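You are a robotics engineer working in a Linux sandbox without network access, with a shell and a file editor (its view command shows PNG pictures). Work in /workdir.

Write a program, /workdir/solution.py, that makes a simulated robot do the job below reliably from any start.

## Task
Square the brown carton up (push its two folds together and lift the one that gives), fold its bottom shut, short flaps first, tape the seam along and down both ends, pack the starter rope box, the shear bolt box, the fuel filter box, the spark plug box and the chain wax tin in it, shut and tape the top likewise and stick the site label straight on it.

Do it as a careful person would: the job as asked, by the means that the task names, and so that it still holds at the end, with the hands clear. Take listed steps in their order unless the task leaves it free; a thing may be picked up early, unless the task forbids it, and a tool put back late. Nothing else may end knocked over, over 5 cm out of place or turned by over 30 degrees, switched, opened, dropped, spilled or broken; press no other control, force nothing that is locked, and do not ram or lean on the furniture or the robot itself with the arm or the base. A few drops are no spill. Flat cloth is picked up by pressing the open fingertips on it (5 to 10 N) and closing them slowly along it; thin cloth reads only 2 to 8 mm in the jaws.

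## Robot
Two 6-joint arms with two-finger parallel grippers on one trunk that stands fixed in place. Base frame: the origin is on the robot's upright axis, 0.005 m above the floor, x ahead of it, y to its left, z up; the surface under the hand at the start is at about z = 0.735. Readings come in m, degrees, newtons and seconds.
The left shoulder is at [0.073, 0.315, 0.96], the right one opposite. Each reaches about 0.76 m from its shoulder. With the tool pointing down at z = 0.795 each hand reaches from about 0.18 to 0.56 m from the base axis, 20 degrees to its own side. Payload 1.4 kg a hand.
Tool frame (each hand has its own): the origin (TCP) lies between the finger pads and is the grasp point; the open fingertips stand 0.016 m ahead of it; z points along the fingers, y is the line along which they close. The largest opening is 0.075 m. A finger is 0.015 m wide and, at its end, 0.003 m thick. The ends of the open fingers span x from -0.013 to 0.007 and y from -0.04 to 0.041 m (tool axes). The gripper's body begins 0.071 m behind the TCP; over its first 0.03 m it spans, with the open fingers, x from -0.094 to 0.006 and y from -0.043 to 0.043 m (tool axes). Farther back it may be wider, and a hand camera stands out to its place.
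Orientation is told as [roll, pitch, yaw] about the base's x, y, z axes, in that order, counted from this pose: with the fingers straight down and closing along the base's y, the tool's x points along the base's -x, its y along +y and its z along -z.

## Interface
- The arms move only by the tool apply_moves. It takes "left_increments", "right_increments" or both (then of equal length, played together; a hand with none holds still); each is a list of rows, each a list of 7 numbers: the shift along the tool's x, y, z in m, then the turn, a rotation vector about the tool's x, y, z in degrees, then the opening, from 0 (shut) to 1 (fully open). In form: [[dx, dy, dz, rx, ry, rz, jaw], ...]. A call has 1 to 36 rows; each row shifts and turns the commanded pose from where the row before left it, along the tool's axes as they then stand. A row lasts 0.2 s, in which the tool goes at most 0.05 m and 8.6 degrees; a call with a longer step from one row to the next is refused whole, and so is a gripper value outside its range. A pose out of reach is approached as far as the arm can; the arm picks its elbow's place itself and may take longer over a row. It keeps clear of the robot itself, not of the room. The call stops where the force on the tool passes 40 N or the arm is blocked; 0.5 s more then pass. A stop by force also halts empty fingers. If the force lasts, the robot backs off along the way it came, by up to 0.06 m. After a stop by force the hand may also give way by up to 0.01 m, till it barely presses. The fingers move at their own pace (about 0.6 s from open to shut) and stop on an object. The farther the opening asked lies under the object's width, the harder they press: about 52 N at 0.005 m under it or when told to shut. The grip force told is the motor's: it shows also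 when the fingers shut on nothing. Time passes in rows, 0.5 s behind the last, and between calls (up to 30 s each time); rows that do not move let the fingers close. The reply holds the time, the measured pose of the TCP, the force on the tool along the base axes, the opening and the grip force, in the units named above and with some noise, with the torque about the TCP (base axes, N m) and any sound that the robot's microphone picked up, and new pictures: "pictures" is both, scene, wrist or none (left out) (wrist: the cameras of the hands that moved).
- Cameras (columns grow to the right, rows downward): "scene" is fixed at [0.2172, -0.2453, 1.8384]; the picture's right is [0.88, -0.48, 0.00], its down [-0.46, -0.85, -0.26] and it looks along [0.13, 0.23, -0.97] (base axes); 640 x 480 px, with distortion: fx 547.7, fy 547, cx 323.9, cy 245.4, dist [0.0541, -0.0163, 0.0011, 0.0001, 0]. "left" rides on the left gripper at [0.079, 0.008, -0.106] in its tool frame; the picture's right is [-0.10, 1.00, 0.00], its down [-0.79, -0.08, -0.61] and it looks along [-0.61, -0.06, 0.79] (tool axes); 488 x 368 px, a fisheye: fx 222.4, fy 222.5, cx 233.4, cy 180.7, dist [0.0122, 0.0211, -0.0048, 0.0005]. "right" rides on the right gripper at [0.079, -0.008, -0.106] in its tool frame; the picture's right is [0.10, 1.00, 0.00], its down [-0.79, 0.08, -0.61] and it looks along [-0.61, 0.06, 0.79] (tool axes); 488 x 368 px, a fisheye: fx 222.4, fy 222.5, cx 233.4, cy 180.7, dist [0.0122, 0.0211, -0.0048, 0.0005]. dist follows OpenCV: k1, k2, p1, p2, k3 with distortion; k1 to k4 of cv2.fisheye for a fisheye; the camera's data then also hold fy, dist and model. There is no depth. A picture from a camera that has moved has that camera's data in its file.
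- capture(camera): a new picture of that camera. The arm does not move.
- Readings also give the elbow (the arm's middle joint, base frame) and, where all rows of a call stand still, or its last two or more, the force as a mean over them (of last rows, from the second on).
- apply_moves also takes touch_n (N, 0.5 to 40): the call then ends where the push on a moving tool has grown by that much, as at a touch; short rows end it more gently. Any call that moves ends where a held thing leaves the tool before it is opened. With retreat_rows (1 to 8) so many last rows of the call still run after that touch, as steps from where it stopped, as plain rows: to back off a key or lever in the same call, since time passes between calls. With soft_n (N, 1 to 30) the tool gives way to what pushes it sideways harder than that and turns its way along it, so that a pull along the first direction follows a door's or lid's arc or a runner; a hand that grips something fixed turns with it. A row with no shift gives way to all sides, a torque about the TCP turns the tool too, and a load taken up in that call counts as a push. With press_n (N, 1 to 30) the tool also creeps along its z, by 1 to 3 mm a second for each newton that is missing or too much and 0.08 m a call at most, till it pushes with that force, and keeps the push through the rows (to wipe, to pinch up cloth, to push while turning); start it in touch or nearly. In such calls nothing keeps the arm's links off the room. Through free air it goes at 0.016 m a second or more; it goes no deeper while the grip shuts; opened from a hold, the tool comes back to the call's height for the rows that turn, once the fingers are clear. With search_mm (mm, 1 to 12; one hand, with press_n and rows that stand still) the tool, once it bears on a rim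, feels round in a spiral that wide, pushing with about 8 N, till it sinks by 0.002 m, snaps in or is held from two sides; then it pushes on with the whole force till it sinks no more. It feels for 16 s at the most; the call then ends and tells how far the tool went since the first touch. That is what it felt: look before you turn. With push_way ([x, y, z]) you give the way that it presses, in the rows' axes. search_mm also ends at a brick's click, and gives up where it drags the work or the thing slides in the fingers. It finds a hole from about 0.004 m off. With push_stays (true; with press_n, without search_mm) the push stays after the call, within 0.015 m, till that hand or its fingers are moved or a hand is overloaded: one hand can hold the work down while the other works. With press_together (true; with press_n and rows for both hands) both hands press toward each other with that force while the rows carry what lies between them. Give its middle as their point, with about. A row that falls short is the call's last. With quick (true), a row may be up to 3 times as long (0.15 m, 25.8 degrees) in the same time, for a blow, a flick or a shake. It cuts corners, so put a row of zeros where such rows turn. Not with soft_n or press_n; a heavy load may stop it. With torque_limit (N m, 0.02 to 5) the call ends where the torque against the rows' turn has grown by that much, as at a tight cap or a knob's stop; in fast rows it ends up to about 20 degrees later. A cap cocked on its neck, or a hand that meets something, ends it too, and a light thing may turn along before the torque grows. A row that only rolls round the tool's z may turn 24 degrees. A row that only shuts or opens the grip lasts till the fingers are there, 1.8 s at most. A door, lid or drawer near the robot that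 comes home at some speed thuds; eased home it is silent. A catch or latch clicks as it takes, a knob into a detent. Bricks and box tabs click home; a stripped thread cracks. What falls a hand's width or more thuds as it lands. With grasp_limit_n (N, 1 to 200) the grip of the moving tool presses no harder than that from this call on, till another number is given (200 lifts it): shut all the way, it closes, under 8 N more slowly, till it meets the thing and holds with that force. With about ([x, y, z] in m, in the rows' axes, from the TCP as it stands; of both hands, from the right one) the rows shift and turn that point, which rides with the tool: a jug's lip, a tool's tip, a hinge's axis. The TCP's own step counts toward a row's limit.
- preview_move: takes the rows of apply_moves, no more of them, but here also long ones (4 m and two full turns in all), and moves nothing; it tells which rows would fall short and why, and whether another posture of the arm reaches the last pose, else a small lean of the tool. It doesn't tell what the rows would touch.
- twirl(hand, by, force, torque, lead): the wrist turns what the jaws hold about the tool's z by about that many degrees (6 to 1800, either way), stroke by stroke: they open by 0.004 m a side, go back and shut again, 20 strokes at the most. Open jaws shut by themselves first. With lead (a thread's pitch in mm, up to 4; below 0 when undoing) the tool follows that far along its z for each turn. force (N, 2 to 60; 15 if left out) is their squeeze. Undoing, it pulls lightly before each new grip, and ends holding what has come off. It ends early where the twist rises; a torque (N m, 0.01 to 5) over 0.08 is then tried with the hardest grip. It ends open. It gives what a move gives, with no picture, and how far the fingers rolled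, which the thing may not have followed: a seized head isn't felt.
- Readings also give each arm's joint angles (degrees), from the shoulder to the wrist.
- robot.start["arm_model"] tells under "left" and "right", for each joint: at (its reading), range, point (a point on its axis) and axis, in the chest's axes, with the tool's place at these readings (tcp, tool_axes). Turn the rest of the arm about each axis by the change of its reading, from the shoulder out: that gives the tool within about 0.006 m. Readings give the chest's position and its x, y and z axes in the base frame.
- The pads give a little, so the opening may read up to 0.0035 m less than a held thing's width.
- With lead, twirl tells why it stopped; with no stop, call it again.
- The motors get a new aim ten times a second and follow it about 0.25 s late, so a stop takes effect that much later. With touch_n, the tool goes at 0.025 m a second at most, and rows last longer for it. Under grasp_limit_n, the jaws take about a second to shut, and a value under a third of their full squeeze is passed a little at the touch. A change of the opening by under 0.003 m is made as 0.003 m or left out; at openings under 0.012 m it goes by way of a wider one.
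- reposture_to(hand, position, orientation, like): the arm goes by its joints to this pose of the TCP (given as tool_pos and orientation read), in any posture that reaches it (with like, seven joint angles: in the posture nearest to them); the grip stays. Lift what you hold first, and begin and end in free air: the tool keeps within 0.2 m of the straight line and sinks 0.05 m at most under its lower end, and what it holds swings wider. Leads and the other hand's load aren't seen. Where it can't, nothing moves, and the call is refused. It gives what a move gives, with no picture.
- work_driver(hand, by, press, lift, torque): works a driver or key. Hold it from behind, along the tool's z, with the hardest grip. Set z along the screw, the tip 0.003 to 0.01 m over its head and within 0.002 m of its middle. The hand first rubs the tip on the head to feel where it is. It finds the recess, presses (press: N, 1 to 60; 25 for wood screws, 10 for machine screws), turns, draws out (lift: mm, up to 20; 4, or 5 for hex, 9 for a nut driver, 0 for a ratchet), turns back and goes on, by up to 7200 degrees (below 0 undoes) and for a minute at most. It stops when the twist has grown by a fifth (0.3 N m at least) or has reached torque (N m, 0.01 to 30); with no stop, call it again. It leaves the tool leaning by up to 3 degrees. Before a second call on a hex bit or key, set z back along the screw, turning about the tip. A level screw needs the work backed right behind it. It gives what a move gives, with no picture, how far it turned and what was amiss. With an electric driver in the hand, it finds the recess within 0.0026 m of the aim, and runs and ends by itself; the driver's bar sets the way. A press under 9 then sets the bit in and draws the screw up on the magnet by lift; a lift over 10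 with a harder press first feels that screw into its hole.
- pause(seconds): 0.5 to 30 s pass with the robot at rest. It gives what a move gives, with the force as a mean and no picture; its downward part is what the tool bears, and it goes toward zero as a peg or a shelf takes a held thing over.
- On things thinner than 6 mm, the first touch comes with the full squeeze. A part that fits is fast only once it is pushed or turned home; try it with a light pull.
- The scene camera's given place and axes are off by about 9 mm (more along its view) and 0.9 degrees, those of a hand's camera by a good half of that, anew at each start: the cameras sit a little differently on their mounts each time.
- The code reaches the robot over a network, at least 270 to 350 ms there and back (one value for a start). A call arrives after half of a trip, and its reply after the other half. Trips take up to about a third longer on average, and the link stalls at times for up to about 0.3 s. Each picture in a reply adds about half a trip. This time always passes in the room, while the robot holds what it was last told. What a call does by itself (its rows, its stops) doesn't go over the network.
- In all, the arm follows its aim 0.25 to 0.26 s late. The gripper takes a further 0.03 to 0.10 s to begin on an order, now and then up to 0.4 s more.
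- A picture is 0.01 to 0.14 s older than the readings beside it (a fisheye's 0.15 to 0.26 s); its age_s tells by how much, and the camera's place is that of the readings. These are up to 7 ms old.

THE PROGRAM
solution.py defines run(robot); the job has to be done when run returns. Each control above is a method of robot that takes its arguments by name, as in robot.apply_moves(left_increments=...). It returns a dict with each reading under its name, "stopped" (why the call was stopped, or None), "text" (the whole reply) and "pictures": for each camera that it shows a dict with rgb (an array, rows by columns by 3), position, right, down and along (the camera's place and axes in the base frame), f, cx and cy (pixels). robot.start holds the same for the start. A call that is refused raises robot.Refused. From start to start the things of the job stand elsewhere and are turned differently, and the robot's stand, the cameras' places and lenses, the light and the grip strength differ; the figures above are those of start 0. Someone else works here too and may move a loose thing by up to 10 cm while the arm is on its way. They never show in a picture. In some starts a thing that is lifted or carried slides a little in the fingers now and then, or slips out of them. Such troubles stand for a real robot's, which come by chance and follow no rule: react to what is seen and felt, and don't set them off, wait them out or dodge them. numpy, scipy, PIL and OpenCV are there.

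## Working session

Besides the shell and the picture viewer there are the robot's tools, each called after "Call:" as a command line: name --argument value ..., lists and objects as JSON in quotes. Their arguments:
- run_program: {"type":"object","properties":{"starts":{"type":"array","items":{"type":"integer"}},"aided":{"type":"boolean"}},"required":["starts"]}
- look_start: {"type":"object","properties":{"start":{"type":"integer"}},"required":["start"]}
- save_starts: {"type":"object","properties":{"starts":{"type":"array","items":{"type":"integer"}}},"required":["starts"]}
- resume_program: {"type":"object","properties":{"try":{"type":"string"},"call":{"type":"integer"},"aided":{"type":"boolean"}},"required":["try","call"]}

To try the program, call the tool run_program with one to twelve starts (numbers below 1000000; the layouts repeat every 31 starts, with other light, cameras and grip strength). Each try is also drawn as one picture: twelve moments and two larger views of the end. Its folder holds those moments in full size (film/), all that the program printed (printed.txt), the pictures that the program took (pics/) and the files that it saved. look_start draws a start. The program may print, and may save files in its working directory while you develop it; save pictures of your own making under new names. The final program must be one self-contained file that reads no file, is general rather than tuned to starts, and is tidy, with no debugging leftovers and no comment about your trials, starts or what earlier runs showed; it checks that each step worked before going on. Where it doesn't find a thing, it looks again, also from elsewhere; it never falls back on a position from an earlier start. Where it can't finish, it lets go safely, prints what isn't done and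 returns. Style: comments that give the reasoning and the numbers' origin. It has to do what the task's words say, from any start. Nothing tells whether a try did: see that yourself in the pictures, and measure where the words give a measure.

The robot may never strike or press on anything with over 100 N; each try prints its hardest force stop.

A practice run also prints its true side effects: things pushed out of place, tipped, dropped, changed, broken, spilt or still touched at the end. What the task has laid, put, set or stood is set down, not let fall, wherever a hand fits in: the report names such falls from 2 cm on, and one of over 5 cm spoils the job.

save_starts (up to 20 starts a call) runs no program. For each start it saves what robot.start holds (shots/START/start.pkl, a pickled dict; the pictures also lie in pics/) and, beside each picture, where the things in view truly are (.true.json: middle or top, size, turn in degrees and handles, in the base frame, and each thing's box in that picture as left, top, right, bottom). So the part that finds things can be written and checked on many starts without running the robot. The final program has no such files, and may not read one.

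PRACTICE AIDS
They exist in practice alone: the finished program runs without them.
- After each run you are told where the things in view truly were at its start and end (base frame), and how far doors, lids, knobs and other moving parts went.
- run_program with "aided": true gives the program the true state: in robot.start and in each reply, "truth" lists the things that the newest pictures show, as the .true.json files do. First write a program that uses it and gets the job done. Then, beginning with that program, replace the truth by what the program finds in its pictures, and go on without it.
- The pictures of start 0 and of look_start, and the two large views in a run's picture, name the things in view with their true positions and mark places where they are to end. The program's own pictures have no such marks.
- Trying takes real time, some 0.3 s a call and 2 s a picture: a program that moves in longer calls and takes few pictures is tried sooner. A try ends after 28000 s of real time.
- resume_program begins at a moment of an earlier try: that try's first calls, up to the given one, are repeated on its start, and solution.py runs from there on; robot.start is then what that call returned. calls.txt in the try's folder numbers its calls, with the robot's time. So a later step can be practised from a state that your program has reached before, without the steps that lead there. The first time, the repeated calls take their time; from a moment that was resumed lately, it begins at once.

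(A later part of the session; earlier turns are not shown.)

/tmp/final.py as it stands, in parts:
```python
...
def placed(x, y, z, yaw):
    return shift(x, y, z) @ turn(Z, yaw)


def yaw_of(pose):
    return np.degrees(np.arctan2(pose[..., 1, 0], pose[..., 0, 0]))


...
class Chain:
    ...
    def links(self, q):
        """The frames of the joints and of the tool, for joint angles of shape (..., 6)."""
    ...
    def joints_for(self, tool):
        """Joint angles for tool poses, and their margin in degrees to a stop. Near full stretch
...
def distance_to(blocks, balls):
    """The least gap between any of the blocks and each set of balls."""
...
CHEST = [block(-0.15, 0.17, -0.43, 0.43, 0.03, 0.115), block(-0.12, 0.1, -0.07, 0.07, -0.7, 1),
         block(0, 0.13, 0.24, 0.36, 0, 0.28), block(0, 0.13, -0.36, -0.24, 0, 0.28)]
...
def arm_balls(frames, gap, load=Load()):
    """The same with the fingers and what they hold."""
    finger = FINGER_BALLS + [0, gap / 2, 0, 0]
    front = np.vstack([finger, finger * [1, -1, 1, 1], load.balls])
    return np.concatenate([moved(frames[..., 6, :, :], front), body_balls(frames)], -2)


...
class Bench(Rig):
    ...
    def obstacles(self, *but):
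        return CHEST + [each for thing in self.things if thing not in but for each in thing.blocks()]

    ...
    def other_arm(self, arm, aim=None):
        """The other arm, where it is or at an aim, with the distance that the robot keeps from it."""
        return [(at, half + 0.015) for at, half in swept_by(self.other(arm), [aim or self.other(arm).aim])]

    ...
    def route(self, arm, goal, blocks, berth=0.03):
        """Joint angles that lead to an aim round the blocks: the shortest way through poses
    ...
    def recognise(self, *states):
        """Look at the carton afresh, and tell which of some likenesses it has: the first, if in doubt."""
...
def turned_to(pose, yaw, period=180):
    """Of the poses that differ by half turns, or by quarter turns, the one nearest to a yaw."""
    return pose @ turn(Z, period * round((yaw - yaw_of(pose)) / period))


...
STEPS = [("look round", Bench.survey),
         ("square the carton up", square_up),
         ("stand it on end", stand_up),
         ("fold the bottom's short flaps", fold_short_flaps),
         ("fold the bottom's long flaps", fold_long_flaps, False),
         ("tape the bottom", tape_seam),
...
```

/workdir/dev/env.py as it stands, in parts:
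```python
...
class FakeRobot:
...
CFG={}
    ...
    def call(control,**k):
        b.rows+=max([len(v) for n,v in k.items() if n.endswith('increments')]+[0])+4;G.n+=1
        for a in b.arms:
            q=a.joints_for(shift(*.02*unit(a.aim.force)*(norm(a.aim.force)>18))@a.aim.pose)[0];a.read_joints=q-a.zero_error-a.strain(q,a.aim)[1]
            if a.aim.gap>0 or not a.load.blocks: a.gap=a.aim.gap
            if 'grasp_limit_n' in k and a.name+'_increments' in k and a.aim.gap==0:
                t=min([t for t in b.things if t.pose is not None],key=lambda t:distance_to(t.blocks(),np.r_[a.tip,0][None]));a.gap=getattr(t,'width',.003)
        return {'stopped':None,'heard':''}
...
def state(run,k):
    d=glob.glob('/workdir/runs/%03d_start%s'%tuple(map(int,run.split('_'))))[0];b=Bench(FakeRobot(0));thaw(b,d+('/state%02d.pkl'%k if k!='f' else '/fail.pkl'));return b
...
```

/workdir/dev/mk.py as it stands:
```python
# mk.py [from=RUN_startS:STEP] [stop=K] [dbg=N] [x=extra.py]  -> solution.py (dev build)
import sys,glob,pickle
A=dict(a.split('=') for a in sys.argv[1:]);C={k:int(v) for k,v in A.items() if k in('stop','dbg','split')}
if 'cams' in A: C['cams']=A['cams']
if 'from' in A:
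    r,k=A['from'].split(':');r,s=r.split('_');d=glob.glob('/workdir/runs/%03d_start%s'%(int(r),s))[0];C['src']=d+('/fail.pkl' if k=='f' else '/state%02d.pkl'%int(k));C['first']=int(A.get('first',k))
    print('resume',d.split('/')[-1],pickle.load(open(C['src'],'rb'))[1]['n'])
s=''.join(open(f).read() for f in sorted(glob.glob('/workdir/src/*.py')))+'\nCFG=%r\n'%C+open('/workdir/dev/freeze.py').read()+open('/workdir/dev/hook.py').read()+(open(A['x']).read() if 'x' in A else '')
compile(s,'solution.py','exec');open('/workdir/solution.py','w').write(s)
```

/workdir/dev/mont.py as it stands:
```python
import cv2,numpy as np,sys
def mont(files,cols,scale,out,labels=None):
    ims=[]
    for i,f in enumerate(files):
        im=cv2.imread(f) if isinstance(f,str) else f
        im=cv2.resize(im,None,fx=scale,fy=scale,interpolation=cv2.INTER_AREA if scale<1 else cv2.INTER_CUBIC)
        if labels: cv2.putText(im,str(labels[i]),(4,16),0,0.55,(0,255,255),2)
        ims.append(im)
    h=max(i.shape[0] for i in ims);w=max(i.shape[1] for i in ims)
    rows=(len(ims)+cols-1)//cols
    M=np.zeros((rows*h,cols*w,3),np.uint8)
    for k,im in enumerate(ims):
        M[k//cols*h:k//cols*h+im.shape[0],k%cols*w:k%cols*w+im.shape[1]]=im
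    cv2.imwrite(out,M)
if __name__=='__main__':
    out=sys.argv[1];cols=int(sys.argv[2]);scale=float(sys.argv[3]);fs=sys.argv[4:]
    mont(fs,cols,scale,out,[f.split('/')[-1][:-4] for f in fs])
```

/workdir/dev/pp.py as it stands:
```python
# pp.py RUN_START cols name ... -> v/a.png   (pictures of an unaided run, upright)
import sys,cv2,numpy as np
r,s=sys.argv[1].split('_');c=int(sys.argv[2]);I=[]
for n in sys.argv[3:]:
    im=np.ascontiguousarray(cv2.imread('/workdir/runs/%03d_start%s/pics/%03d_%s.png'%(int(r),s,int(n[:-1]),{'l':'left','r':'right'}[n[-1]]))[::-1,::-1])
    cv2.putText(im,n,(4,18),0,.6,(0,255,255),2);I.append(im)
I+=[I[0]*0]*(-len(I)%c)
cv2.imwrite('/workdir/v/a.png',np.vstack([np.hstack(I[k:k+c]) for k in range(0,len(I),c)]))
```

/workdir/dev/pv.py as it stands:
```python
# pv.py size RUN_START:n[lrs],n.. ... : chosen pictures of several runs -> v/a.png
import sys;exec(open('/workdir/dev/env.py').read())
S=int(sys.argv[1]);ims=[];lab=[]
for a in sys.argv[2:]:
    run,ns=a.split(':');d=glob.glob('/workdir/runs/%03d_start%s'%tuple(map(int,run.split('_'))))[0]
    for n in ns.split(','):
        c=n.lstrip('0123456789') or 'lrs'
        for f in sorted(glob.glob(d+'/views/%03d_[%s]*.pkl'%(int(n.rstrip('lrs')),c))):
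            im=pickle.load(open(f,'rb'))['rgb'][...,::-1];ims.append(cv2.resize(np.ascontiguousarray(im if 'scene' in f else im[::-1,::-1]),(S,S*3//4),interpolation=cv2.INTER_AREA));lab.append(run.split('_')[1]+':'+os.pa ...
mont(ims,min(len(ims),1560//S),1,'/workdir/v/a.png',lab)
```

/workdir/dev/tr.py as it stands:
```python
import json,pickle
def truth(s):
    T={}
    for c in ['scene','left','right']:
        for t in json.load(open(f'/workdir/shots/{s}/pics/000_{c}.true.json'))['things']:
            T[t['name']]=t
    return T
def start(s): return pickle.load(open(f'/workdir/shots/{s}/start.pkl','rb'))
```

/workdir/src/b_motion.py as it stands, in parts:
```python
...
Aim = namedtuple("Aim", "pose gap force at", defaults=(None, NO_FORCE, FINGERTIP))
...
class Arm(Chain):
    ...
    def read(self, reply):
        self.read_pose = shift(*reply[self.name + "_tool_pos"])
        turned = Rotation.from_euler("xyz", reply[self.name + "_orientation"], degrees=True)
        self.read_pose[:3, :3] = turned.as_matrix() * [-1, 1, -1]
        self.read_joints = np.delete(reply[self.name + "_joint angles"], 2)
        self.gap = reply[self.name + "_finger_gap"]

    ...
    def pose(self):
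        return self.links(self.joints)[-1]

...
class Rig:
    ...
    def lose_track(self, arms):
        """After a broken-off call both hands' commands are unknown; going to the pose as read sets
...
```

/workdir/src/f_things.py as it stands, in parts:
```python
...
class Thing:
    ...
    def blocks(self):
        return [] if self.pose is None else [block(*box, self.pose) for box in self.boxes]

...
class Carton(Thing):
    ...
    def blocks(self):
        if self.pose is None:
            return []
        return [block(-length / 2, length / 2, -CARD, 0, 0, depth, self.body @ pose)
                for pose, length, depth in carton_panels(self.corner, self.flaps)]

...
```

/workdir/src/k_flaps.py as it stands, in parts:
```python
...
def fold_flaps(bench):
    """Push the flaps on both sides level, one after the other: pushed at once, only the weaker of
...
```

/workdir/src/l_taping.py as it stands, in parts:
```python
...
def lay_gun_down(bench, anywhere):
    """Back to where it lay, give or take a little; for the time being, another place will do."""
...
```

View /workdir/v/a.png

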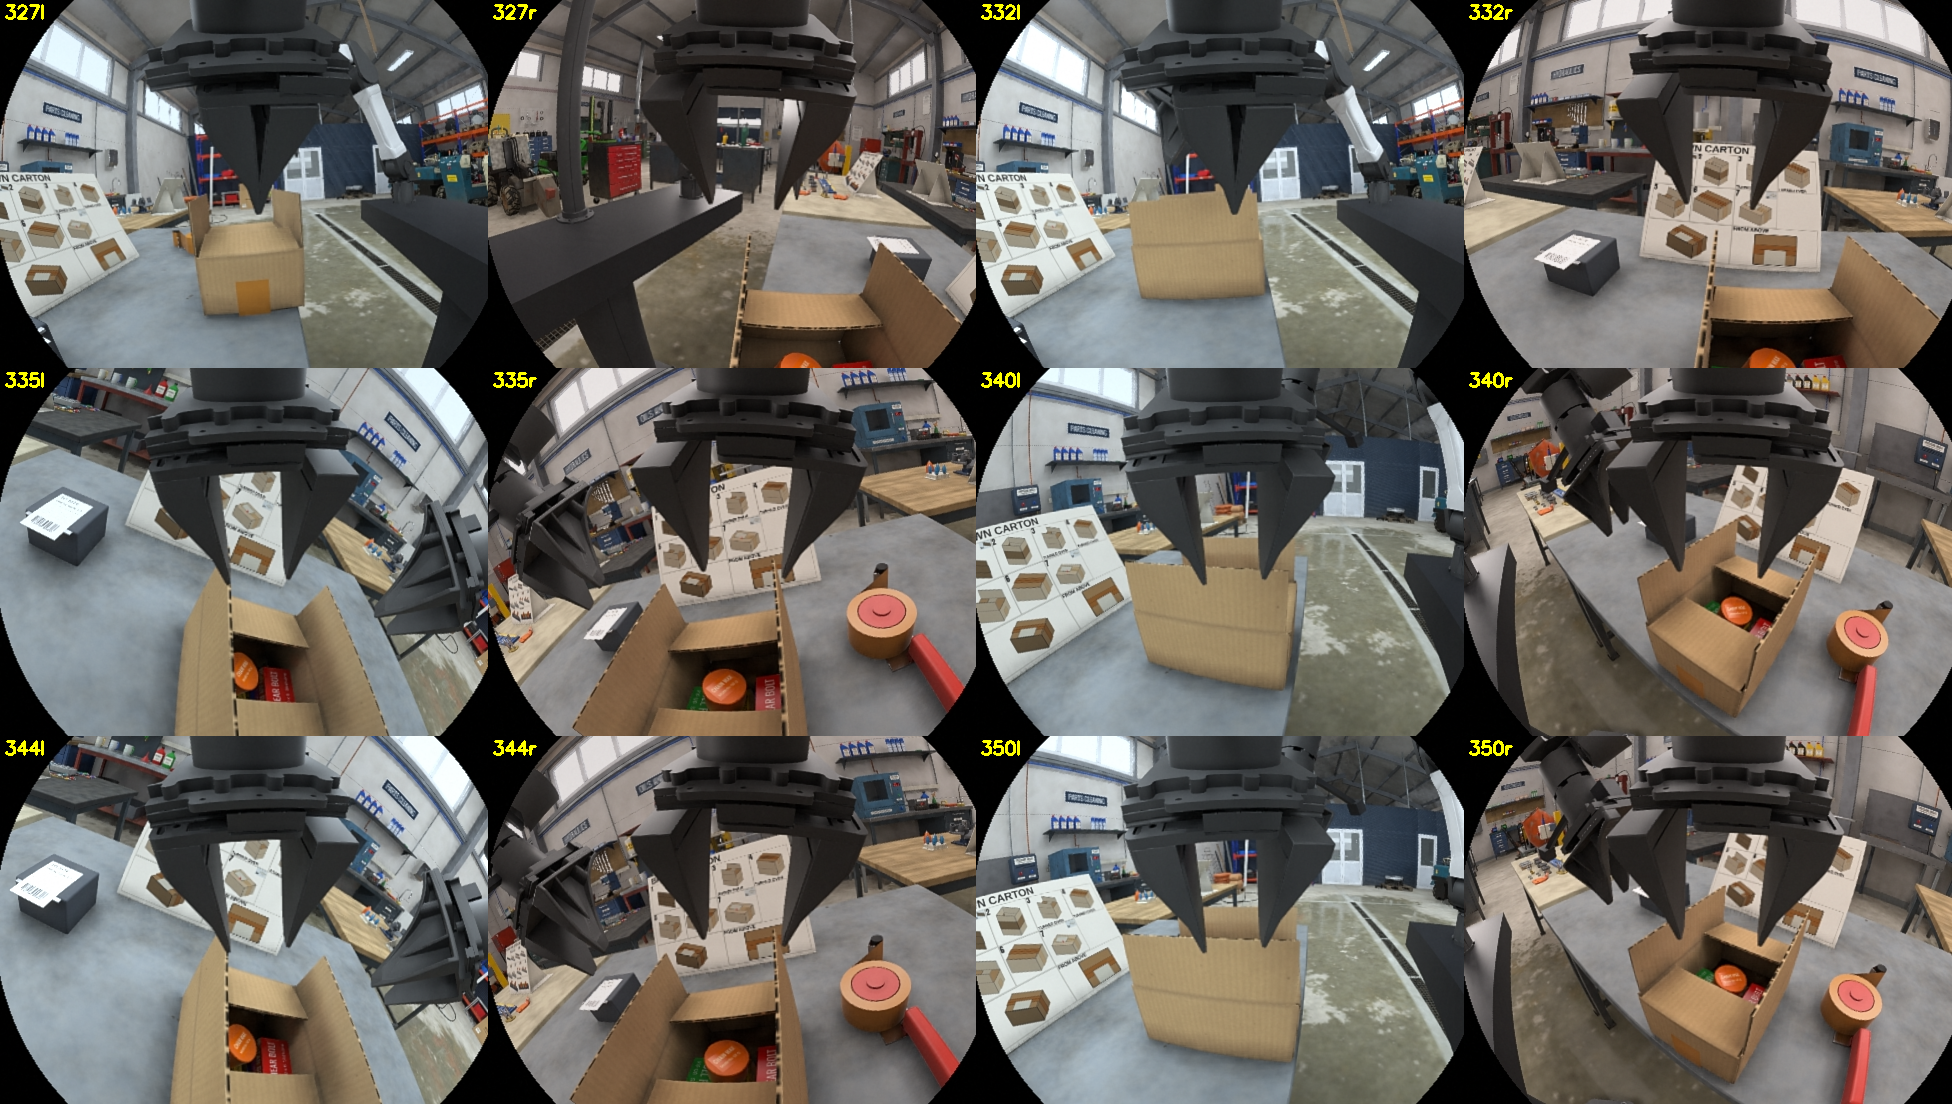

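```bash
cd /workdir && python3 dev/mk.py dbg=0 stop=15
```

```text
(no output)
```

Call:
run_program --starts '[241,245]' --aided true

```text
start 241: the program ran to its end; ended at 973 s after 292 calls; force stops 0; side effects: none; picture: runs/170_start241/film.png
truly, at the start (base frame, m): starter rope box middle [0.526, 0.468, 0.761], turned 4.0 degrees; brown carton inside top [0.492, 0.072, 0.827], turned -80.0 degrees; shear bolt box middle [0.417, 0.456, 0.764], turned -79.0 degrees; fuel filter box middle [0.527, 0.23, 0.768], turned 7.0 degrees; spark plug box middle [0.387, 0.22, 0.762], turned -153.0 degrees; chain wax tin middle [0.555, -0.491, 0.766], turned 137.0 degrees; site label middle [0.601, 0.31, 0.824], turned -80.0 degrees; brown carton left bottom flap middle [0.446, 0.099, 0.757], turned to 0.0 degrees (shut 90.0, open 0.0); brown carton back bottom flap middle [0.474, -0.083, 0.76], turned to 0.0 degrees (shut 90.0, open 0.0); brown carton front bottom flap middle [0.448, 0.064, 0.751], turned to 0.0 degrees (shut 90.0, open 0.0); brown carton right bottom flap middle [0.484, -0.117, 0.753], turned to -0.0 degrees (shut 90.0, open 0.0); brown carton left wall middle [0.529, 0.114, 0.757], turned to 2.0 degrees (shut 90.0, open 0.0); brown carton back wall middle [0.562, -0.068, 0.76], turned to 178.0 degrees (shut 90.0, open 0.0); brown carton right wall middle [0.568, -0.103, 0.753], turned to 2.0 degrees (shut 90.0, open 0.0); label feeder middle [0.627, 0.314, 0.786], turned -80.0 degrees; brown carton left top flap middle [0.613, 0.129, 0.757], turned to 0.0 degrees (shut 90.0, open 0.0)
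truly, at the end (base frame, m): brown carton middle [0.491, 0.0, 0.801], turned 14.0 degrees; fuel filter box middle [0.492, -0.023, 0.774], turned -168.0 degrees; chain wax tin middle [0.496, -0.06, 0.806], turned -179.0 degrees; site label middle [0.601, 0.31, 0.824], turned -80.0 degrees; brown carton front top flap middle [0.498, -0.03, 0.875], turned to 52.5 degrees (shut 90.0, open 0.0); brown carton left top flap middle [0.436, -0.094, 0.847], turned to 92.3 degrees (shut 90.0, open 0.0); brown carton back top flap middle [0.516, -0.121, 0.875], turned to 52.3 degrees (shut 90.0, open 0.0); brown carton left wall middle [0.398, -0.102, 0.801], turned to 91.5 degrees (shut 90.0, open 0.0); brown carton back wall middle [0.523, -0.151, 0.801], turned to 88.5 degrees (shut 90.0, open 0.0); brown carton right top flap middle [0.579, -0.057, 0.842], turned to 98.7 degrees (shut 90.0, open 0.0); brown carton right bottom flap middle [0.578, -0.057, 0.756], turned to 92.4 degrees (shut 90.0, open 0.0); red tape gun middle [0.622, -0.279, 0.778], turned 17.0 degrees; label feeder middle [0.627, 0.314, 0.786], turned -80.0 degrees
truly, parts that move: brown carton left bottom flap turns from 90 (shut) to 0 (open) degrees: 0 at the start, 0 to 163.5 on the way, 89.7 at the end; brown carton back bottom flap turns from 90 (shut) to 0 (open) degrees: 0 at the start, -6.7 to 90.6 on the way, 90.1 at the end; brown carton front bottom flap turns from 90 (shut) to 0 (open) degrees: 0 at the start, -0.6 to 90.6 on the way, 90.1 at the end; brown carton right bottom flap turns from 90 (shut) to 0 (open) degrees: -0 at the start, -0 to 160.7 on the way, 92.4 at the end; brown carton left wall turns from 90 (shut) to 0 (open) degrees: 2 at the start, 2 to 135 on the way, 91.5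 at the end; brown carton back wall turns from 90 (shut) to 0 (open) degrees: 178 at the start, 45 to 178 on the way, 88.5 at the end; brown carton right wall turns from 90 (shut) to 0 (open) degrees: 2 at the start, 2 to 135 on the way, 91.5 at the end; brown carton left top flap turns from 90 (shut) to 0 (open) degrees: 0 at the start, 0 to 154.8 on the way, 92.3 at the end

start 245: the program ran to its end; ended at 599 s after 152 calls; force stops 0; side effects: sp gun is still touched; picture: runs/170_start245/film.png
truly, at the start (base frame, m): brown carton middle [0.412, 0.14, 0.749], turned -54.0 degrees; starter rope box middle [0.528, 0.552, 0.759], turned 134.0 degrees; brown carton inside top [0.376, 0.114, 0.826], turned -54.0 degrees; shear bolt box middle [0.381, 0.544, 0.762], turned -89.0 degrees; fuel filter box middle [0.373, 0.354, 0.766], turned -62.0 degrees; spark plug box middle [0.281, 0.342, 0.76], turned 90.0 degrees; chain wax tin middle [0.511, -0.364, 0.765], turned -34.0 degrees; site label middle [0.499, 0.384, 0.823], turned -76.0 degrees; brown carton front bottom flap middle [0.341, 0.088, 0.749], turned to 0.0 degrees (shut 90.0, open 0.0); brown carton left bottom flap middle [0.323, 0.118, 0.756], turned to 0.0 degrees (shut 90.0, open 0.0); brown carton back bottom flap middle [0.429, -0.033, 0.758], turned to 0.0 degrees (shut 90.0, open 0.0); brown carton left wall middle [0.391, 0.169, 0.756], turned to 2.0 degrees (shut 90.0, open 0.0); brown carton back wall middle [0.501, 0.019, 0.758], turned to 178.0 degrees (shut 90.0, open 0.0); label feeder middle [0.525, 0.39, 0.785], turned -76.0 degrees; brown carton left top flap middle [0.46, 0.219, 0.756], turned to 0.0 degrees (shut 90.0, open 0.0); brown carton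 front top flap middle [0.484, 0.193, 0.749], turned to 0.0 degrees (shut 90.0, open 0.0)
truly, at the end (base frame, m): brown carton middle [0.409, 0.004, 0.874], turned -169.0 degrees; starter rope box middle [0.528, 0.552, 0.759], turned 134.0 degrees; brown carton inside top [0.423, -0.071, 0.919], turned -169.0 degrees; shear bolt box middle [0.381, 0.544, 0.762], turned -89.0 degrees; fuel filter box middle [0.328, 0.453, 0.766], turned 174.0 degrees; spark plug box middle [0.281, 0.342, 0.76], turned 90.0 degrees; site label middle [0.499, 0.384, 0.823], turned -76.0 degrees; red tape gun middle [0.258, -0.175, 1.159], turned -10.0 degrees; brown carton front bottom flap middle [0.416, -0.034, 0.924], turned to 90.6 degrees (shut 90.0, open 0.0); brown carton right bottom flap middle [0.352, -0.084, 0.916], turned to 97.0 degrees (shut 90.0, open 0.0); brown carton right wall middle [0.315, -0.092, 0.874], turned to 91.1 degrees (shut 90.0, open 0.0); brown carton back bottom flap middle [0.433, -0.109, 0.924], turned to 90.5 degrees (shut 90.0, open 0.0); brown carton front top flap middle [0.409, 0.004, 0.785], turned to 0.6 degrees (shut 90.0, open 0.0); brown carton left wall middle [0.534, -0.05, 0.874], turned to 91.1 degrees (shut 90.0, open 0.0); brown carton back wall middle [0.44, -0.146, 0.874], turned to 88.9 degrees (shut 90.0, open 0.0); brown carton right top flap middle [0.314, -0.092, 0.789], turned to -0.1 degrees (shut 90.0, open 0.0)
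truly, parts that move: brown carton front bottom flap turns from 90 (shut) to 0 (open) degrees: 0 at the start, -1.5 to 90.6 on the way, 90.6 at the end; brown carton left bottom flap turns from 90 (shut) to 0 (open) degrees: 0 at the start, 0 to 160.1 on the way, 95.6 at the end; brown carton back bottom flap turns from 90 (shut) to 0 (open) degrees: 0 at the start, -11.9 to 90.6 on the way, 90.5 at the end; brown carton left wall turns from 90 (shut) to 0 (open) degrees: 2 at the start, 2 to 135 on the way, 91.1 at the end; brown carton back wall turns from 90 (shut) to 0 (open) degrees: 178 at the start, 45 to 178 on the way, 88.9 at the end; brown carton left top flap turns from 90 (shut) to 0 (open) degrees: 0 at the start, 0 to 1.3 on the way, 1.2 at the end; brown carton front top flap turns from 90 (shut) to 0 (open) degrees: 0 at the start, 0 to 1.6 on the way, 0.6 at the end; brown carton right bottom flap turns from 90 (shut) to 0 (open) degrees: -0 at the start, -0.9 to 159.9 on the way, 97 at the end
Once more, since the right arm finds no free way.
Once more, since the right arm finds no free way.
Once more, since the right arm finds no free way.
Once more, since the right arm finds no free way.
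Once more, since the right arm finds no free way.
FAIL the right arm finds no free way
```

```bash
cd /workdir && tail -22 runs/170_start245/log.txt | cut -c1-230; cat dev/env.py | head -40; sed -n 255,339p runs/169_start241/calls.txt | awk '{printf "%s:%.1f ", $1, $2-p; p=$2; if ($4!="apply_moves") printf "[%s] ", $4}'
```

```text
   to_edge 1 False |r e[ 0 -2  3] 0d F[ 1  1 -6] g21 97 brown=[0.408, 0.005] -169
   round_edge 0 False |r e[-4 -3 -1] 1d F[-2 -1 -2] g21 97 brown=[0.408, 0.005] -169
   near_wall 2 False |r e[-1  1  3] 1d F[-5 -2 -1] g21 97 brown=[0.408, 0.005] -169
   cut 0 True |r e[-3  6  7] 1d F[-8 -1 -6] g21 97 brown=[0.408, 0.005] -169
   away 0 False |r e[0 0 2] 0d F[ 0  2 -6] g21 97 brown=[0.408, 0.004] -169
  fit #133 carton  [ 0.415 -0.072] [-169   90   90   90   90   90] m0.79 681 d[-4 -5 -2] bbf=90 fbf=90 lbf=95 lw=91 rbf=97 brown=[0.409, 0.004] -169
  seam [-38 -25   1  33  54  73  82  85  91  90  93]
  fit #135 carton  [ 0.418 -0.067] [12 90 90 90 90 90] m0.91 459 d[3 6 1] bbf=90 fbf=90 lbf=95 lw=91 rbf=97 brown=[0.409, 0.004] -169
  tab #135 [78 73]
  fit #137 carton  [ 0.416 -0.069] [11 91 90 90 90 90] m0.91 579 d[1 3 0] bbf=90 fbf=90 lbf=95 rbf=97 brown=[0.409, 0.004] -169
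  tab #137 [51 48]
== 6 lay the tape gun down #137 t=490 cpu=69
  FAILED #137 the right arm finds no free way
  FAILED #139 the right arm finds no free way
  FAILED #141 the right arm finds no free way
  became 0.8981
  fit #145 carton  [ 0.417 -0.071] [-170   91   90   90   90   90] m0.90 674 d[0 0 0] bbf=90 fbf=90 lbf=95 lw=91 rbf=97 brown=[0.409, 0.004] -169
  FAILED #145 the right arm finds no free way
  FAILED #147 the right arm finds no free way
  FAILED #149 the right arm finds no free way
route:1417 <- route:1416 <- route:1416 <- travel:1435 <- approach:1486 <- put:1757 <- lay_gun_down:2621 <- persist:1599 <- run:2979
  > fail #152 t=598 |l e[-2  1 -4] 1d F[0 0 1] g0 |r e[ 0 -1  2] 0d F[ 0  2 -6] g21 bbf=90 fbf=90 lw=91 rbf=97 brown=[0.409, 0.004] -169
# exec'd by offline scripts: loads src + helpers
import sys,glob,pickle,time,os,json
sys.path.insert(0,'/workdir/dev')
for _f in sorted(glob.glob('/workdir/src/*.py')): exec(compile(open(_f).read(),_f,'exec'))
from tr import truth,start
from mont import mont
np.set_printoptions(precision=3,suppress=True,linewidth=200)
def load_survey(s,cal=True):
    d=glob.glob('/workdir/runs/042_start%d'%s)[0];st,A=pickle.load(open(d+'/survey.pkl','rb'));arms={}
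    for n,a in A.items():
        arms[n]=Arm(n,start(s));arms[n].__dict__.update({k:x for k,x in a.items() if k!='shoulder'})
    views=[]
    for x in st:
        v=View.__new__(View);v.__dict__.update(x);v.arm=arms[x['arm']];v.states={arms[n]:q for n,q in x['states'].items()};v.loads={};views.append(v)
    arms=list(arms.values())
    if cal:
        for a,(z,m,sh,cl) in zip(arms,pickle.load(open(d+'/cal.pkl','rb'))): a.zero_error=z;a.mount=m;a.shoulder=shift(*sh-.74*Z);a.cloud=cl-.74*Z
    for v in views: v.place()
    for a in arms: a.grey=balance([v for v in views if v.arm is a])
    return views,arms,d
def drawpoly(im,v,P,col,k=1,closed=True):
    P=np.asarray(P,float);Q=np.vstack([np.linspace(a,b,8) for a,b in zip(P,np.roll(P,-1,0))]);uv=v.pixels(apply(inv(v.pose),Q))
    cv2.polylines(im,[np.int32(((uv+.5)*k-.5)*16)],True,col,1,cv2.LINE_AA,4)
def big(v,k): return cv2.resize(v.rgb[...,::-1],None,fx=k,fy=k,interpolation=cv2.INTER_CUBIC)

def outline(im,v,faces,col=(255,0,255)):
    cv2.drawContours(im,cv2.findContours(silhouette(v,faces),cv2.RETR_LIST,cv2.CHAIN_APPROX_NONE)[0],-1,col,1)
class FakeRobot:
    class Refused(Exception): pass
    def __init__(s,n): s.start=start(n)
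def replay_survey(s):
    views,arms,d=load_survey(s,False);b=Bench(FakeRobot(s));b.left,b.right=b.arms=arms;it=iter(views)
    for v in views:v.maps={}
    b.swing=lambda *a,**k:None;b.look=lambda *a:[next(it),next(it)]
    b.survey();del b.swing,b.look;return b,views
def fake_bench(s):
    f='/workdir/dev/benches/%d.pkl'%s
    if os.path.exists(f):
        b=Bench(FakeRobot(s));thaw(b,f);return b
    b=Bench(FakeRobot(s));T=truth(s);z0=[t for t in T.values() if 'box' in t['name']][0]['foot_top_z'][0]
255:831.1 256:1.0 257:8.5 258:3.6 259:4.4 260:3.7 261:1.0 262:4.5 263:1.0 264:8.5 265:3.0 266:4.0 267:4.2 268:1.0 269:5.0 270:1.0 271:8.5 272:3.2 273:4.7 274:4.4 275:1.0 276:5.7 277:3.3 278:1.0 279:2.7 280:2.7 281:1.0 282:7.8 283:1.0 284:6.7 285:1.0 286:8.4 287:3.7 288:4.6 289:3.8 290:1.0 291:1.5 292:1.0 293:4.9 294:1.0 295:8.5 296:3.6 297:4.7 298:4.0 299:1.0 300:1.5 301:1.0 302:5.0 303:1.0 304:8.5 305:3.6 306:4.6 307:3.9 308:1.0 309:1.4 310:1.0 311:1.8 312:1.1 313:5.8 314:1.0 315:6.2 316:1.0 [reposture_to] 317:1.1 [reposture_to] 318:3.4 319:1.8 320:3.4 321:1.1 322:8.4 323:3.8 324:4.9 325:4.2 326:2.8 327:1.0 328:1.4 329:1.0 330:4.7 331:1.0 332:8.5 333:3.6 334:4.8 335:3.6 336:1.0 337:1.4 338:1.1 339:4.8 
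```

```bash
cd /workdir && cat > /tmp/a.py <<'E'
exec(open('/workdir/dev/env.py').read())
LOG=print
b=state('170_245',6)
arm=b.right
def tr(goals):
    goal=goals[arm]
    q=arm.joints_for(np.array([arm.aim.pose,goal.pose]));print(q, arm.aim.pose[:3,3],goal.pose[:3,3]);q=q[0]
    print('left',b.left.joints,b.left.pose[:3,3])
    for name,bl in [('chest',CHEST),('other',b.other_arm(arm))]+[(t.name,t.blocks()) for t in b.things]:
        if bl: print(name,distance_to(bl,arm_balls(arm.links(np.linspace(*q,12)),arm.gap,arm.load)))
    for bl in (b.obstacles(),b.obstacles()+b.other_arm(arm)):
        try: print(b.route(arm,goal,bl))
        except Failed as e: print(e)
    raise SystemExit
b.travel=tr
lay_gun_down(b,True)
E
python3 /tmp/a.py
cat > /tmp/x.py <<'E'
_first=[1]
def f2(b):
    if _first:
        _first.pop(); b.call('pause',seconds=.5)
        for a in b.arms: a.aim=Aim(a.links(a.read_joints)[-1],a.gap)
        b.lose_track(b.arms)
        b.carton.pose=turned_to(placed(.47,-.09,0,5),yaw_of(b.carton.pose))
        b.recognise(b.carton)
    CFG['split']=2;CFG['dbg']=1
    try: fold_flaps(b)
    except Failed as e: print('FAILED',e)
STEPS[14]=("long",f2)
E
python3 dev/mk.py from=170_241:14 stop=15 dbg=0 cams=wrist x=/tmp/x.py
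```

```text
(array([[-11.955, -43.349, 117.88 ,  70.739,  32.404,  82.452],
       [ 13.876,  21.142, 119.118,   5.843,  92.046,   3.512]]), array([17.261, 55.882])) [ 0.217 -0.171  0.42 ] [ 0.47  -0.209  0.088]
left [ 42.964  -2.199 121.503  20.234  80.529  82.494] [ 0.288 -0.029  0.233]
chest [0.076 0.092 0.112 0.13  0.123 0.111 0.111 0.123 0.14  0.138 0.136 0.14 ]
other [0.087 0.1   0.104 0.089 0.088 0.081 0.084 0.089 0.113 0.122 0.14  0.142]
leaflet [0.442 0.418 0.393 0.37  0.348 0.324 0.293 0.264 0.238 0.213 0.192 0.181]
carton [ 0.055  0.047  0.059  0.071  0.076  0.067  0.052  0.026  0.001 -0.003  0.     0.005]
label [0.521 0.531 0.541 0.544 0.53  0.51  0.488 0.468 0.453 0.443 0.438 0.438]
starter rope box [0.724 0.733 0.74  0.739 0.725 0.706 0.686 0.666 0.65  0.637 0.626 0.616]
shear bolt box [0.696 0.717 0.733 0.735 0.72  0.701 0.683 0.667 0.654 0.645 0.64  0.64 ]
fuel filter box [0.619 0.639 0.655 0.66  0.647 0.628 0.61  0.594 0.582 0.573 0.569 0.569]
spark plug box [0.501 0.524 0.541 0.545 0.538 0.521 0.505 0.496 0.484 0.474 0.469 0.468]
chain wax tin [0.286 0.247 0.216 0.194 0.177 0.16  0.149 0.144 0.134 0.13  0.118 0.107]
the right arm finds no free way
the right arm finds no free way
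resume 170_start241 270
```

Call:
resume_program --try "169_start241" --call 292 --aided true

```text
start 241: the program ran to its end; ended at 1016 s after 27 calls; force stops 0; side effects: none; picture: runs/171_start241/film.png
truly, at the start (base frame, m): starter rope box middle [0.526, 0.468, 0.761], turned 4.0 degrees; brown carton inside top [0.492, 0.072, 0.827], turned -80.0 degrees; shear bolt box middle [0.417, 0.456, 0.764], turned -79.0 degrees; fuel filter box middle [0.527, 0.23, 0.768], turned 7.0 degrees; spark plug box middle [0.387, 0.22, 0.762], turned -153.0 degrees; chain wax tin middle [0.555, -0.491, 0.766], turned 137.0 degrees; site label middle [0.601, 0.31, 0.824], turned -80.0 degrees; brown carton left bottom flap middle [0.446, 0.099, 0.757], turned to 0.0 degrees (shut 90.0, open 0.0); brown carton back bottom flap middle [0.474, -0.083, 0.76], turned to 0.0 degrees (shut 90.0, open 0.0); brown carton front bottom flap middle [0.448, 0.064, 0.751], turned to 0.0 degrees (shut 90.0, open 0.0); brown carton right bottom flap middle [0.484, -0.117, 0.753], turned to -0.0 degrees (shut 90.0, open 0.0); brown carton left wall middle [0.529, 0.114, 0.757], turned to 2.0 degrees (shut 90.0, open 0.0); brown carton back wall middle [0.562, -0.068, 0.76], turned to 178.0 degrees (shut 90.0, open 0.0); brown carton right wall middle [0.568, -0.103, 0.753], turned to 2.0 degrees (shut 90.0, open 0.0); label feeder middle [0.627, 0.314, 0.786], turned -80.0 degrees; brown carton left top flap middle [0.613, 0.129, 0.757], turned to 0.0 degrees (shut 90.0, open 0.0)
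truly, at the end (base frame, m): brown carton middle [0.493, -0.022, 0.801], turned 13.0 degrees; shear bolt box middle [0.518, -0.147, 0.793], turned 13.0 degrees; fuel filter box middle [0.491, -0.046, 0.773], turned -169.0 degrees; chain wax tin middle [0.52, -0.083, 0.803], turned -22.0 degrees; site label middle [0.601, 0.31, 0.824], turned -80.0 degrees; brown carton front top flap middle [0.493, -0.023, 0.89], turned to 1.5 degrees (shut 90.0, open 0.0); brown carton back top flap middle [0.526, -0.171, 0.89], turned to 1.5 degrees (shut 90.0, open 0.0); brown carton left top flap middle [0.438, -0.114, 0.848], turned to 90.1 degrees (shut 90.0, open 0.0); brown carton left wall middle [0.401, -0.122, 0.801], turned to 90.4 degrees (shut 90.0, open 0.0); brown carton back wall middle [0.526, -0.172, 0.801], turned to 89.6 degrees (shut 90.0, open 0.0); brown carton right top flap middle [0.582, -0.08, 0.856], turned to 77.3 degrees (shut 90.0, open 0.0); brown carton right wall middle [0.619, -0.072, 0.801], turned to 90.4 degrees (shut 90.0, open 0.0); brown carton right bottom flap middle [0.581, -0.08, 0.754], turned to 89.7 degrees (shut 90.0, open 0.0); red tape gun middle [0.621, -0.28, 0.778], turned 17.0 degrees; label feeder middle [0.627, 0.314, 0.786], turned -80.0 degrees
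truly, parts that move: brown carton left bottom flap turns from 90 (shut) to 0 (open) degrees: 0 at the start, 0 to 161 on the way, 89.7 at the end; brown carton back bottom flap turns from 90 (shut) to 0 (open) degrees: 0 at the start, -5.1 to 90.5 on the way, 90 at the end; brown carton front bottom flap turns from 90 (shut) to 0 (open) degrees: 0 at the start, -1.5 to 90.5 on the way, 90 at the end; brown carton right bottom flap turns from 90 (shut) to 0 (open) degrees: -0 at the start, -0 to 157.1 on the way, 89.7 at the end; brown carton left wall turns from 90 (shut) to 0 (open) degrees: 2 at the start, 2 to 135 on the way, 90.4 at the end; brown carton back wall turns from 90 (shut) to 0 (open) degrees: 178 at the start, 45 to 178 on the way, 89.6 at the end; brown carton right wall turns from 90 (shut) to 0 (open) degrees: 2 at the start, 2 to 135 on the way, 90.4 at the end; brown carton left top flap turns from 90 (shut) to 0 (open) degrees: 0 at the start, 0 to 151.7 on the way, 90.1 at the end
FAILED a flap still stands
```

```bash
cd /workdir && cut -c1-230 runs/171_start241/log.txt; ls runs/171_start241/views | tr '\n' ' '; python3 dev/pv.py 330 171_241:277,279,281,283,285,287
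```

```text
== 14 long #270 t=0 cpu=1
  became 0.9235
  fit #275 carton  [ 0.501 -0.083] [12 89  2 99  4 96] m0.92 1405 d[0 0 0] fbf=90 lbf=89 ltf=90 lw=90 rtf=77 brown=[0.491, -0.009] 12
  fit #277 carton  [ 0.497 -0.083] [ 13  89   6 101   6  96] m0.91 948 d[-4 -1  0] bbf=90 ltf=90 lw=90 rtf=77 brown=[0.491, -0.009] 12
  > 2/11 #279 t=981 |l e[0 0 0] 0d F[0 0 1] g36 |r e[-2  0  1] 0d F[-1  1  1] g49 bbf=90 ltf=90 lw=90 rtf=77 brown=[0.491, -0.009] 12
  > 4/11 #281 t=984 |l e[-2 -2 -2] 1d F[-4  6 -1] g36 |r e[-3  3  1] 1d F[ 0 -4  0] g50 bbf=90 ftf=6 ltf=90 lw=90 rtf=77 brown=[0.49, -0.008] 12
  > 6/11 #283 t=986 |l e[-7 15  3] 2d F[-5 12  5] g36 |r e[-3  2  0] 0d F[ 3 -5  2] g50 bbf=90 btf=4 ftf=9 ltf=90 lw=90 rtf=77 brown=[0.491, -0.008] 12
  > 8/11 #285 t=990 |l e[-6 33 -3] 6d F[-5 12  8] g36 |r e[ 0 -4  1] 1d F[ 1 -4  1] g50 bbf=90 btf=4 fbf=90 ftf=11 ltf=90 lw=90 rtf=78 brown=[0.494, -0.015] 12
  > 10/11 #287 t=992 |l e[-10  42  -8] 8d F[ 2  6 15] g36 |r e[ 1 -7  0] 1d F[0 0 1] g49 bbf=90 btf=2 fbf=90 ltf=90 lw=90 rtf=77 brown=[0.495, -0.017] 12
  > 11/11 #289 t=1000 |l e[-9 43 -7] 8d F[-4  8 14] g36 |r e[ 1 -7 -1] 1d F[-1  0  0] g49 bbf=90 btf=2 fbf=90 ltf=90 lw=90 rtf=77 brown=[0.495, -0.017] 12
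  folded |l e[-9 43 -7] 8d F[-4  8 14] g36 |r e[ 1 -7 -1] 1d F[-1  0  0] g49 bbf=90 btf=2 fbf=90 ltf=90 lw=90 rtf=77 brown=[0.495, -0.017] 12
  > 2/6 #291 t=1003 |l e[ -9  30 -29] 8d F[ 1  2 -3] g36 |r e[  2 -12  -1] 2d F[-2 -2  0] g50 bbf=90 btf=2 fbf=90 ltf=90 lw=90 rtf=77 brown=[0.493, -0.022] 13
  > 4/6 #293 t=1006 |l e[ -8  12 -15] 4d F[ 3 -1  0] g36 |r e[ 2 -6  0] 1d F[-2 -1  0] g49 bbf=90 fbf=90 ltf=90 lw=90 rtf=77 brown=[0.493, -0.022] 13
  > 6/6 #295 t=1010 |l e[-1  0  0] 0d F[-2  0 -1] g36 |r e[ 0 -1 -2] 0d F[-2 -1 -2] g49 bbf=90 ltf=90 lw=90 rtf=77 brown=[0.493, -0.022] 13
  fit #297 carton  [ 0.504 -0.093] [ 13  89   2 105   5  96] m0.89 1456 d[  7 -10   1] fbf=90 lbf=89 ltf=90 lw=90 rtf=77 brown=[0.493, -0.022] 13
  stands -0.84990895
  FAILED #297 a flap still stands
== END #297 t=1016
275_left.pkl 275_right.pkl 277_left.pkl 277_right.pkl 279_left.pkl 279_right.pkl 281_left.pkl 281_right.pkl 283_left.pkl 283_right.pkl 285_left.pkl 285_right.pkl 287_left.pkl 287_right.pkl 289_left.pkl 289_right.pkl 291_left.pkl 291_right.pkl 293_left.pkl 293_right.pkl 295_left.pkl 295_right.pkl 297_left.pkl 297_right.pkl 
```

View /workdir/v/a.png

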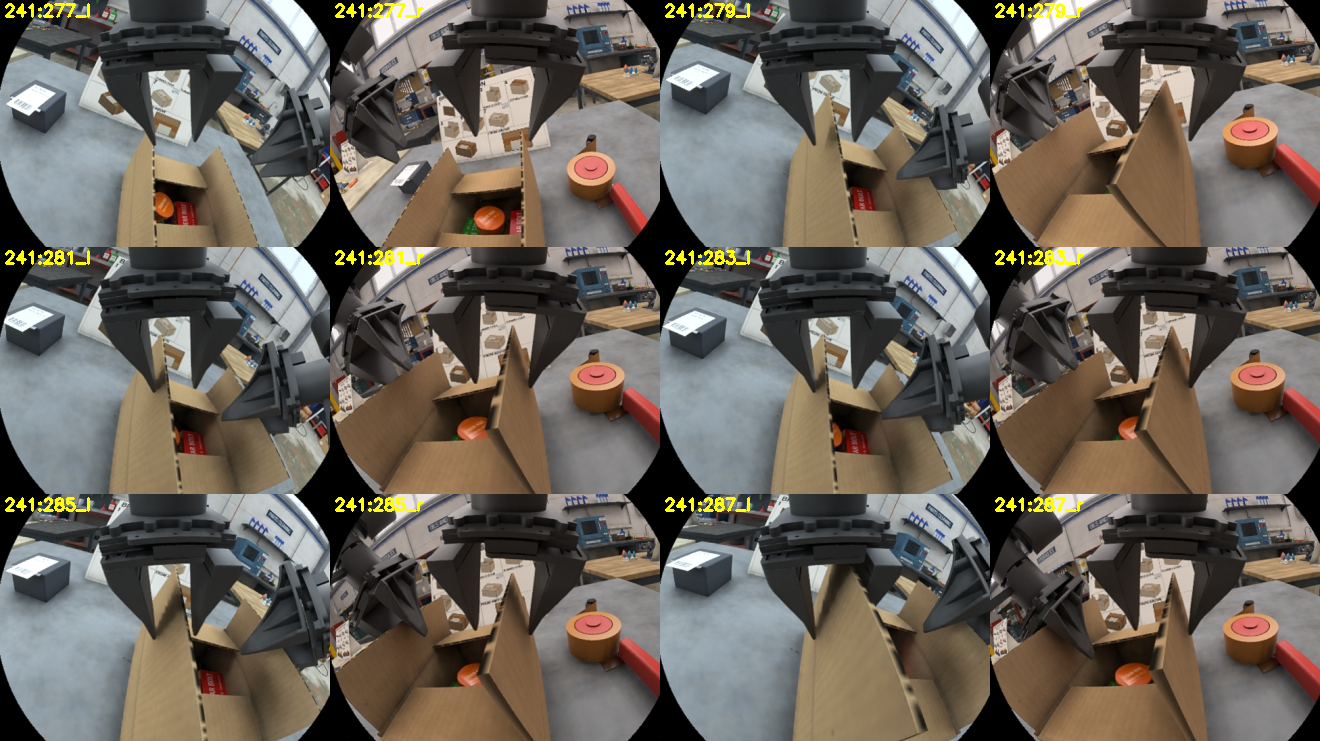

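```bash
cd /workdir && cat src/m_packing.py; grep -n -A8 "^GOODS" src/*.py | cut -c1-160; python3 dev/pp.py 169_241 4 289r 297r 298r 301r 318r 324l 324r 327r
```

```text
# ---------------------------------------------------------------- packing

# The short flaps sweep both ends of the carton, so everything goes lengthwise into its middle: the
# bolts on the rope at the far wall, the filter at the near wall, the plug between, the tin on top.
# For each: its place across the carton, the height of its foot, and the lean that keeps the wedge of
# the fingers off what is beside them. A leaning box is set on one edge and settles as the jaws open.
SLOTS = {"starter rope box": (0.044, 0, 22), "shear bolt box": (0.049, 0.024, 21),
         "fuel filter box": (-0.051, 0, -22), "spark plug box": (-0.006, 0, 5),
         "chain wax tin": (-0.015, 0.038, -5)}
FLOOR = 1.5 * CARD  # one layer of flaps in the middle, two at the ends


def packing_paths(spot, load):
    """Down through the middle of the carton, and over to the thing's place only near the end.
    High up, the wrist cannot point straight down; between the flaps it must, so a thing that was
    grasped aslant lands on one end and swivels level between the pads. A light push
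    overcomes the rubbing of the flaps."""
    good = load.thing
    across, foot, most = SLOTS[good.name]
    deep = 0.005 * (foot == 0)  # down there, camera and palm then have equal room
    swivel = np.clip(np.degrees(np.arcsin(-load.seat[0, 2])) - 3, 0, 33)
    for half, along, away, lean in itertools.product((0, 180), (0, -0.003, 0.003, -0.006, 0.006), (0, 0.7),
                                                     {most, np.clip(most, -16, 16)}):
        low = foot + FLOOR + good.width / 2 * abs(sin(lean))
        yield abs(along) / 2 + abs(most - lean) / 5000, [
            Aim(spot @ shift(along, across * share, height) @ turn(X, lean * share + away * pitch)
                @ turn(Z, half) @ shift(deep) @ inv(load.seat) @ turn(Y, swivel - pitch),
                good.width + 0.007, -3 * Z * (height == low))
            for height, share, pitch in ((0.21, 0, 20), (0.11, 0, 7), (low + 0.045, 1, 0),
                                         (low + 0.008, 1, 0), (low, 1, 0))]


def packing_needs(goods):
    loads = [good.as_load(good.grasp(), np.eye(4)) for good in goods]
    return [Need(load.thing.arm, [option for option in packing_paths(np.eye(4), load) if option[0] < 0.0015], load)
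            for load in loads]


def pack(bench, good):
    arm, carton = good.arm, bench.carton

    def best_for(load, brush=0.02, most_turn=180):
        """The upright flaps give way, most of all at their rims, so the hand may brush them."""
        pliant = carton.at(shift(z=-0.014) @ carton.pose)
        pliant.flaps[:4] = np.minimum(pliant.flaps[:4], 2)
        blocks, walls = bench.fixtures(), pliant.blocks()
        options = [(cost, path) for cost, path in packing_paths(turned_to(carton.pose, CROSSWISE), load)
                   if norm(change_of(arm.aim.pose, path[0].pose)[3:]) <= most_turn]
        return rate(options, lambda path: min(room(arm, path, blocks, load),
                                              (room(arm, path, walls, load) + brush) / 2))

    if good.pose is None or not carton.holds(good.pose):
        if not arm.load.thing:
            later = packing_needs(bench.goods[bench.goods.index(good) + 1:]) + flap_needs(bench, carton.top[2, 3], True)
            hemmed_in = not access_to(good, bench.obstacles(*bench.loose))
            bring(bench, CROSSWISE, packing_needs([good]), later, access_to(good, bench.fixtures()) * hemmed_in)
        # A grasp may brush them 5 mm more than a straight one does. Leaning jaws would tilt the box.
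        brush = 0.025 - min(2 * best_for(good.as_load(good.grasp(0), np.eye(4))).room, 0.02)
        take_for(bench, good, lambda load: best_for(load, brush).room if abs(load.seat[1, 1]) > 0.999 else -1)
        bench.reach_for(carton, lambda: {arm: held(needed(best_for(arm.load).option, f"pack the {good.name}"))})
        gauge(bench, arm)
        path, seat = needed(best_for(arm.load, most_turn=90).option, f"pack the {good.name}"), arm.load.seat
        set_down(bench, arm, path)
        views = bench.look([arm])
        LOG(INSIDE(bench), coloured(views, good.colour, apply(path[-1].pose @ seat, good.faces)))
        if coloured(views, good.colour, apply(path[-1].pose @ seat, good.faces)) < -0.3:
            bench.seen_in(good, views)  # hidden by the others, unless it is seen elsewhere
        if not carton.holds(good.pose):
            raise Failed(f"the {good.name} is not in the carton")
    good.pose = None
src/d_shapes.py:150:GOODS = {"starter rope box": ("blue", (0.08, 0.054, 0.024)),
src/d_shapes.py-151-         "shear bolt box": ("red", (0.07, 0.048, 0.03)),
src/d_shapes.py-152-         "fuel filter box": ("green", (0.078, 0.04, 0.038)),
src/d_shapes.py-153-         "spark plug box": ("yellow", (0.088, 0.026, 0.026)),
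src/d_shapes.py-154-         "chain wax tin": ("orange", (0.054, 0.054, 0.035))}
src/d_shapes.py-155-
src/d_shapes.py-156-# The tape gun as it lies on its side plate: x from the handle to the roller, z up from its middle.
src/d_shapes.py-157-GUN_HALF = 0.029
src/d_shapes.py-158-HANDLE_Y = -0.0176
```

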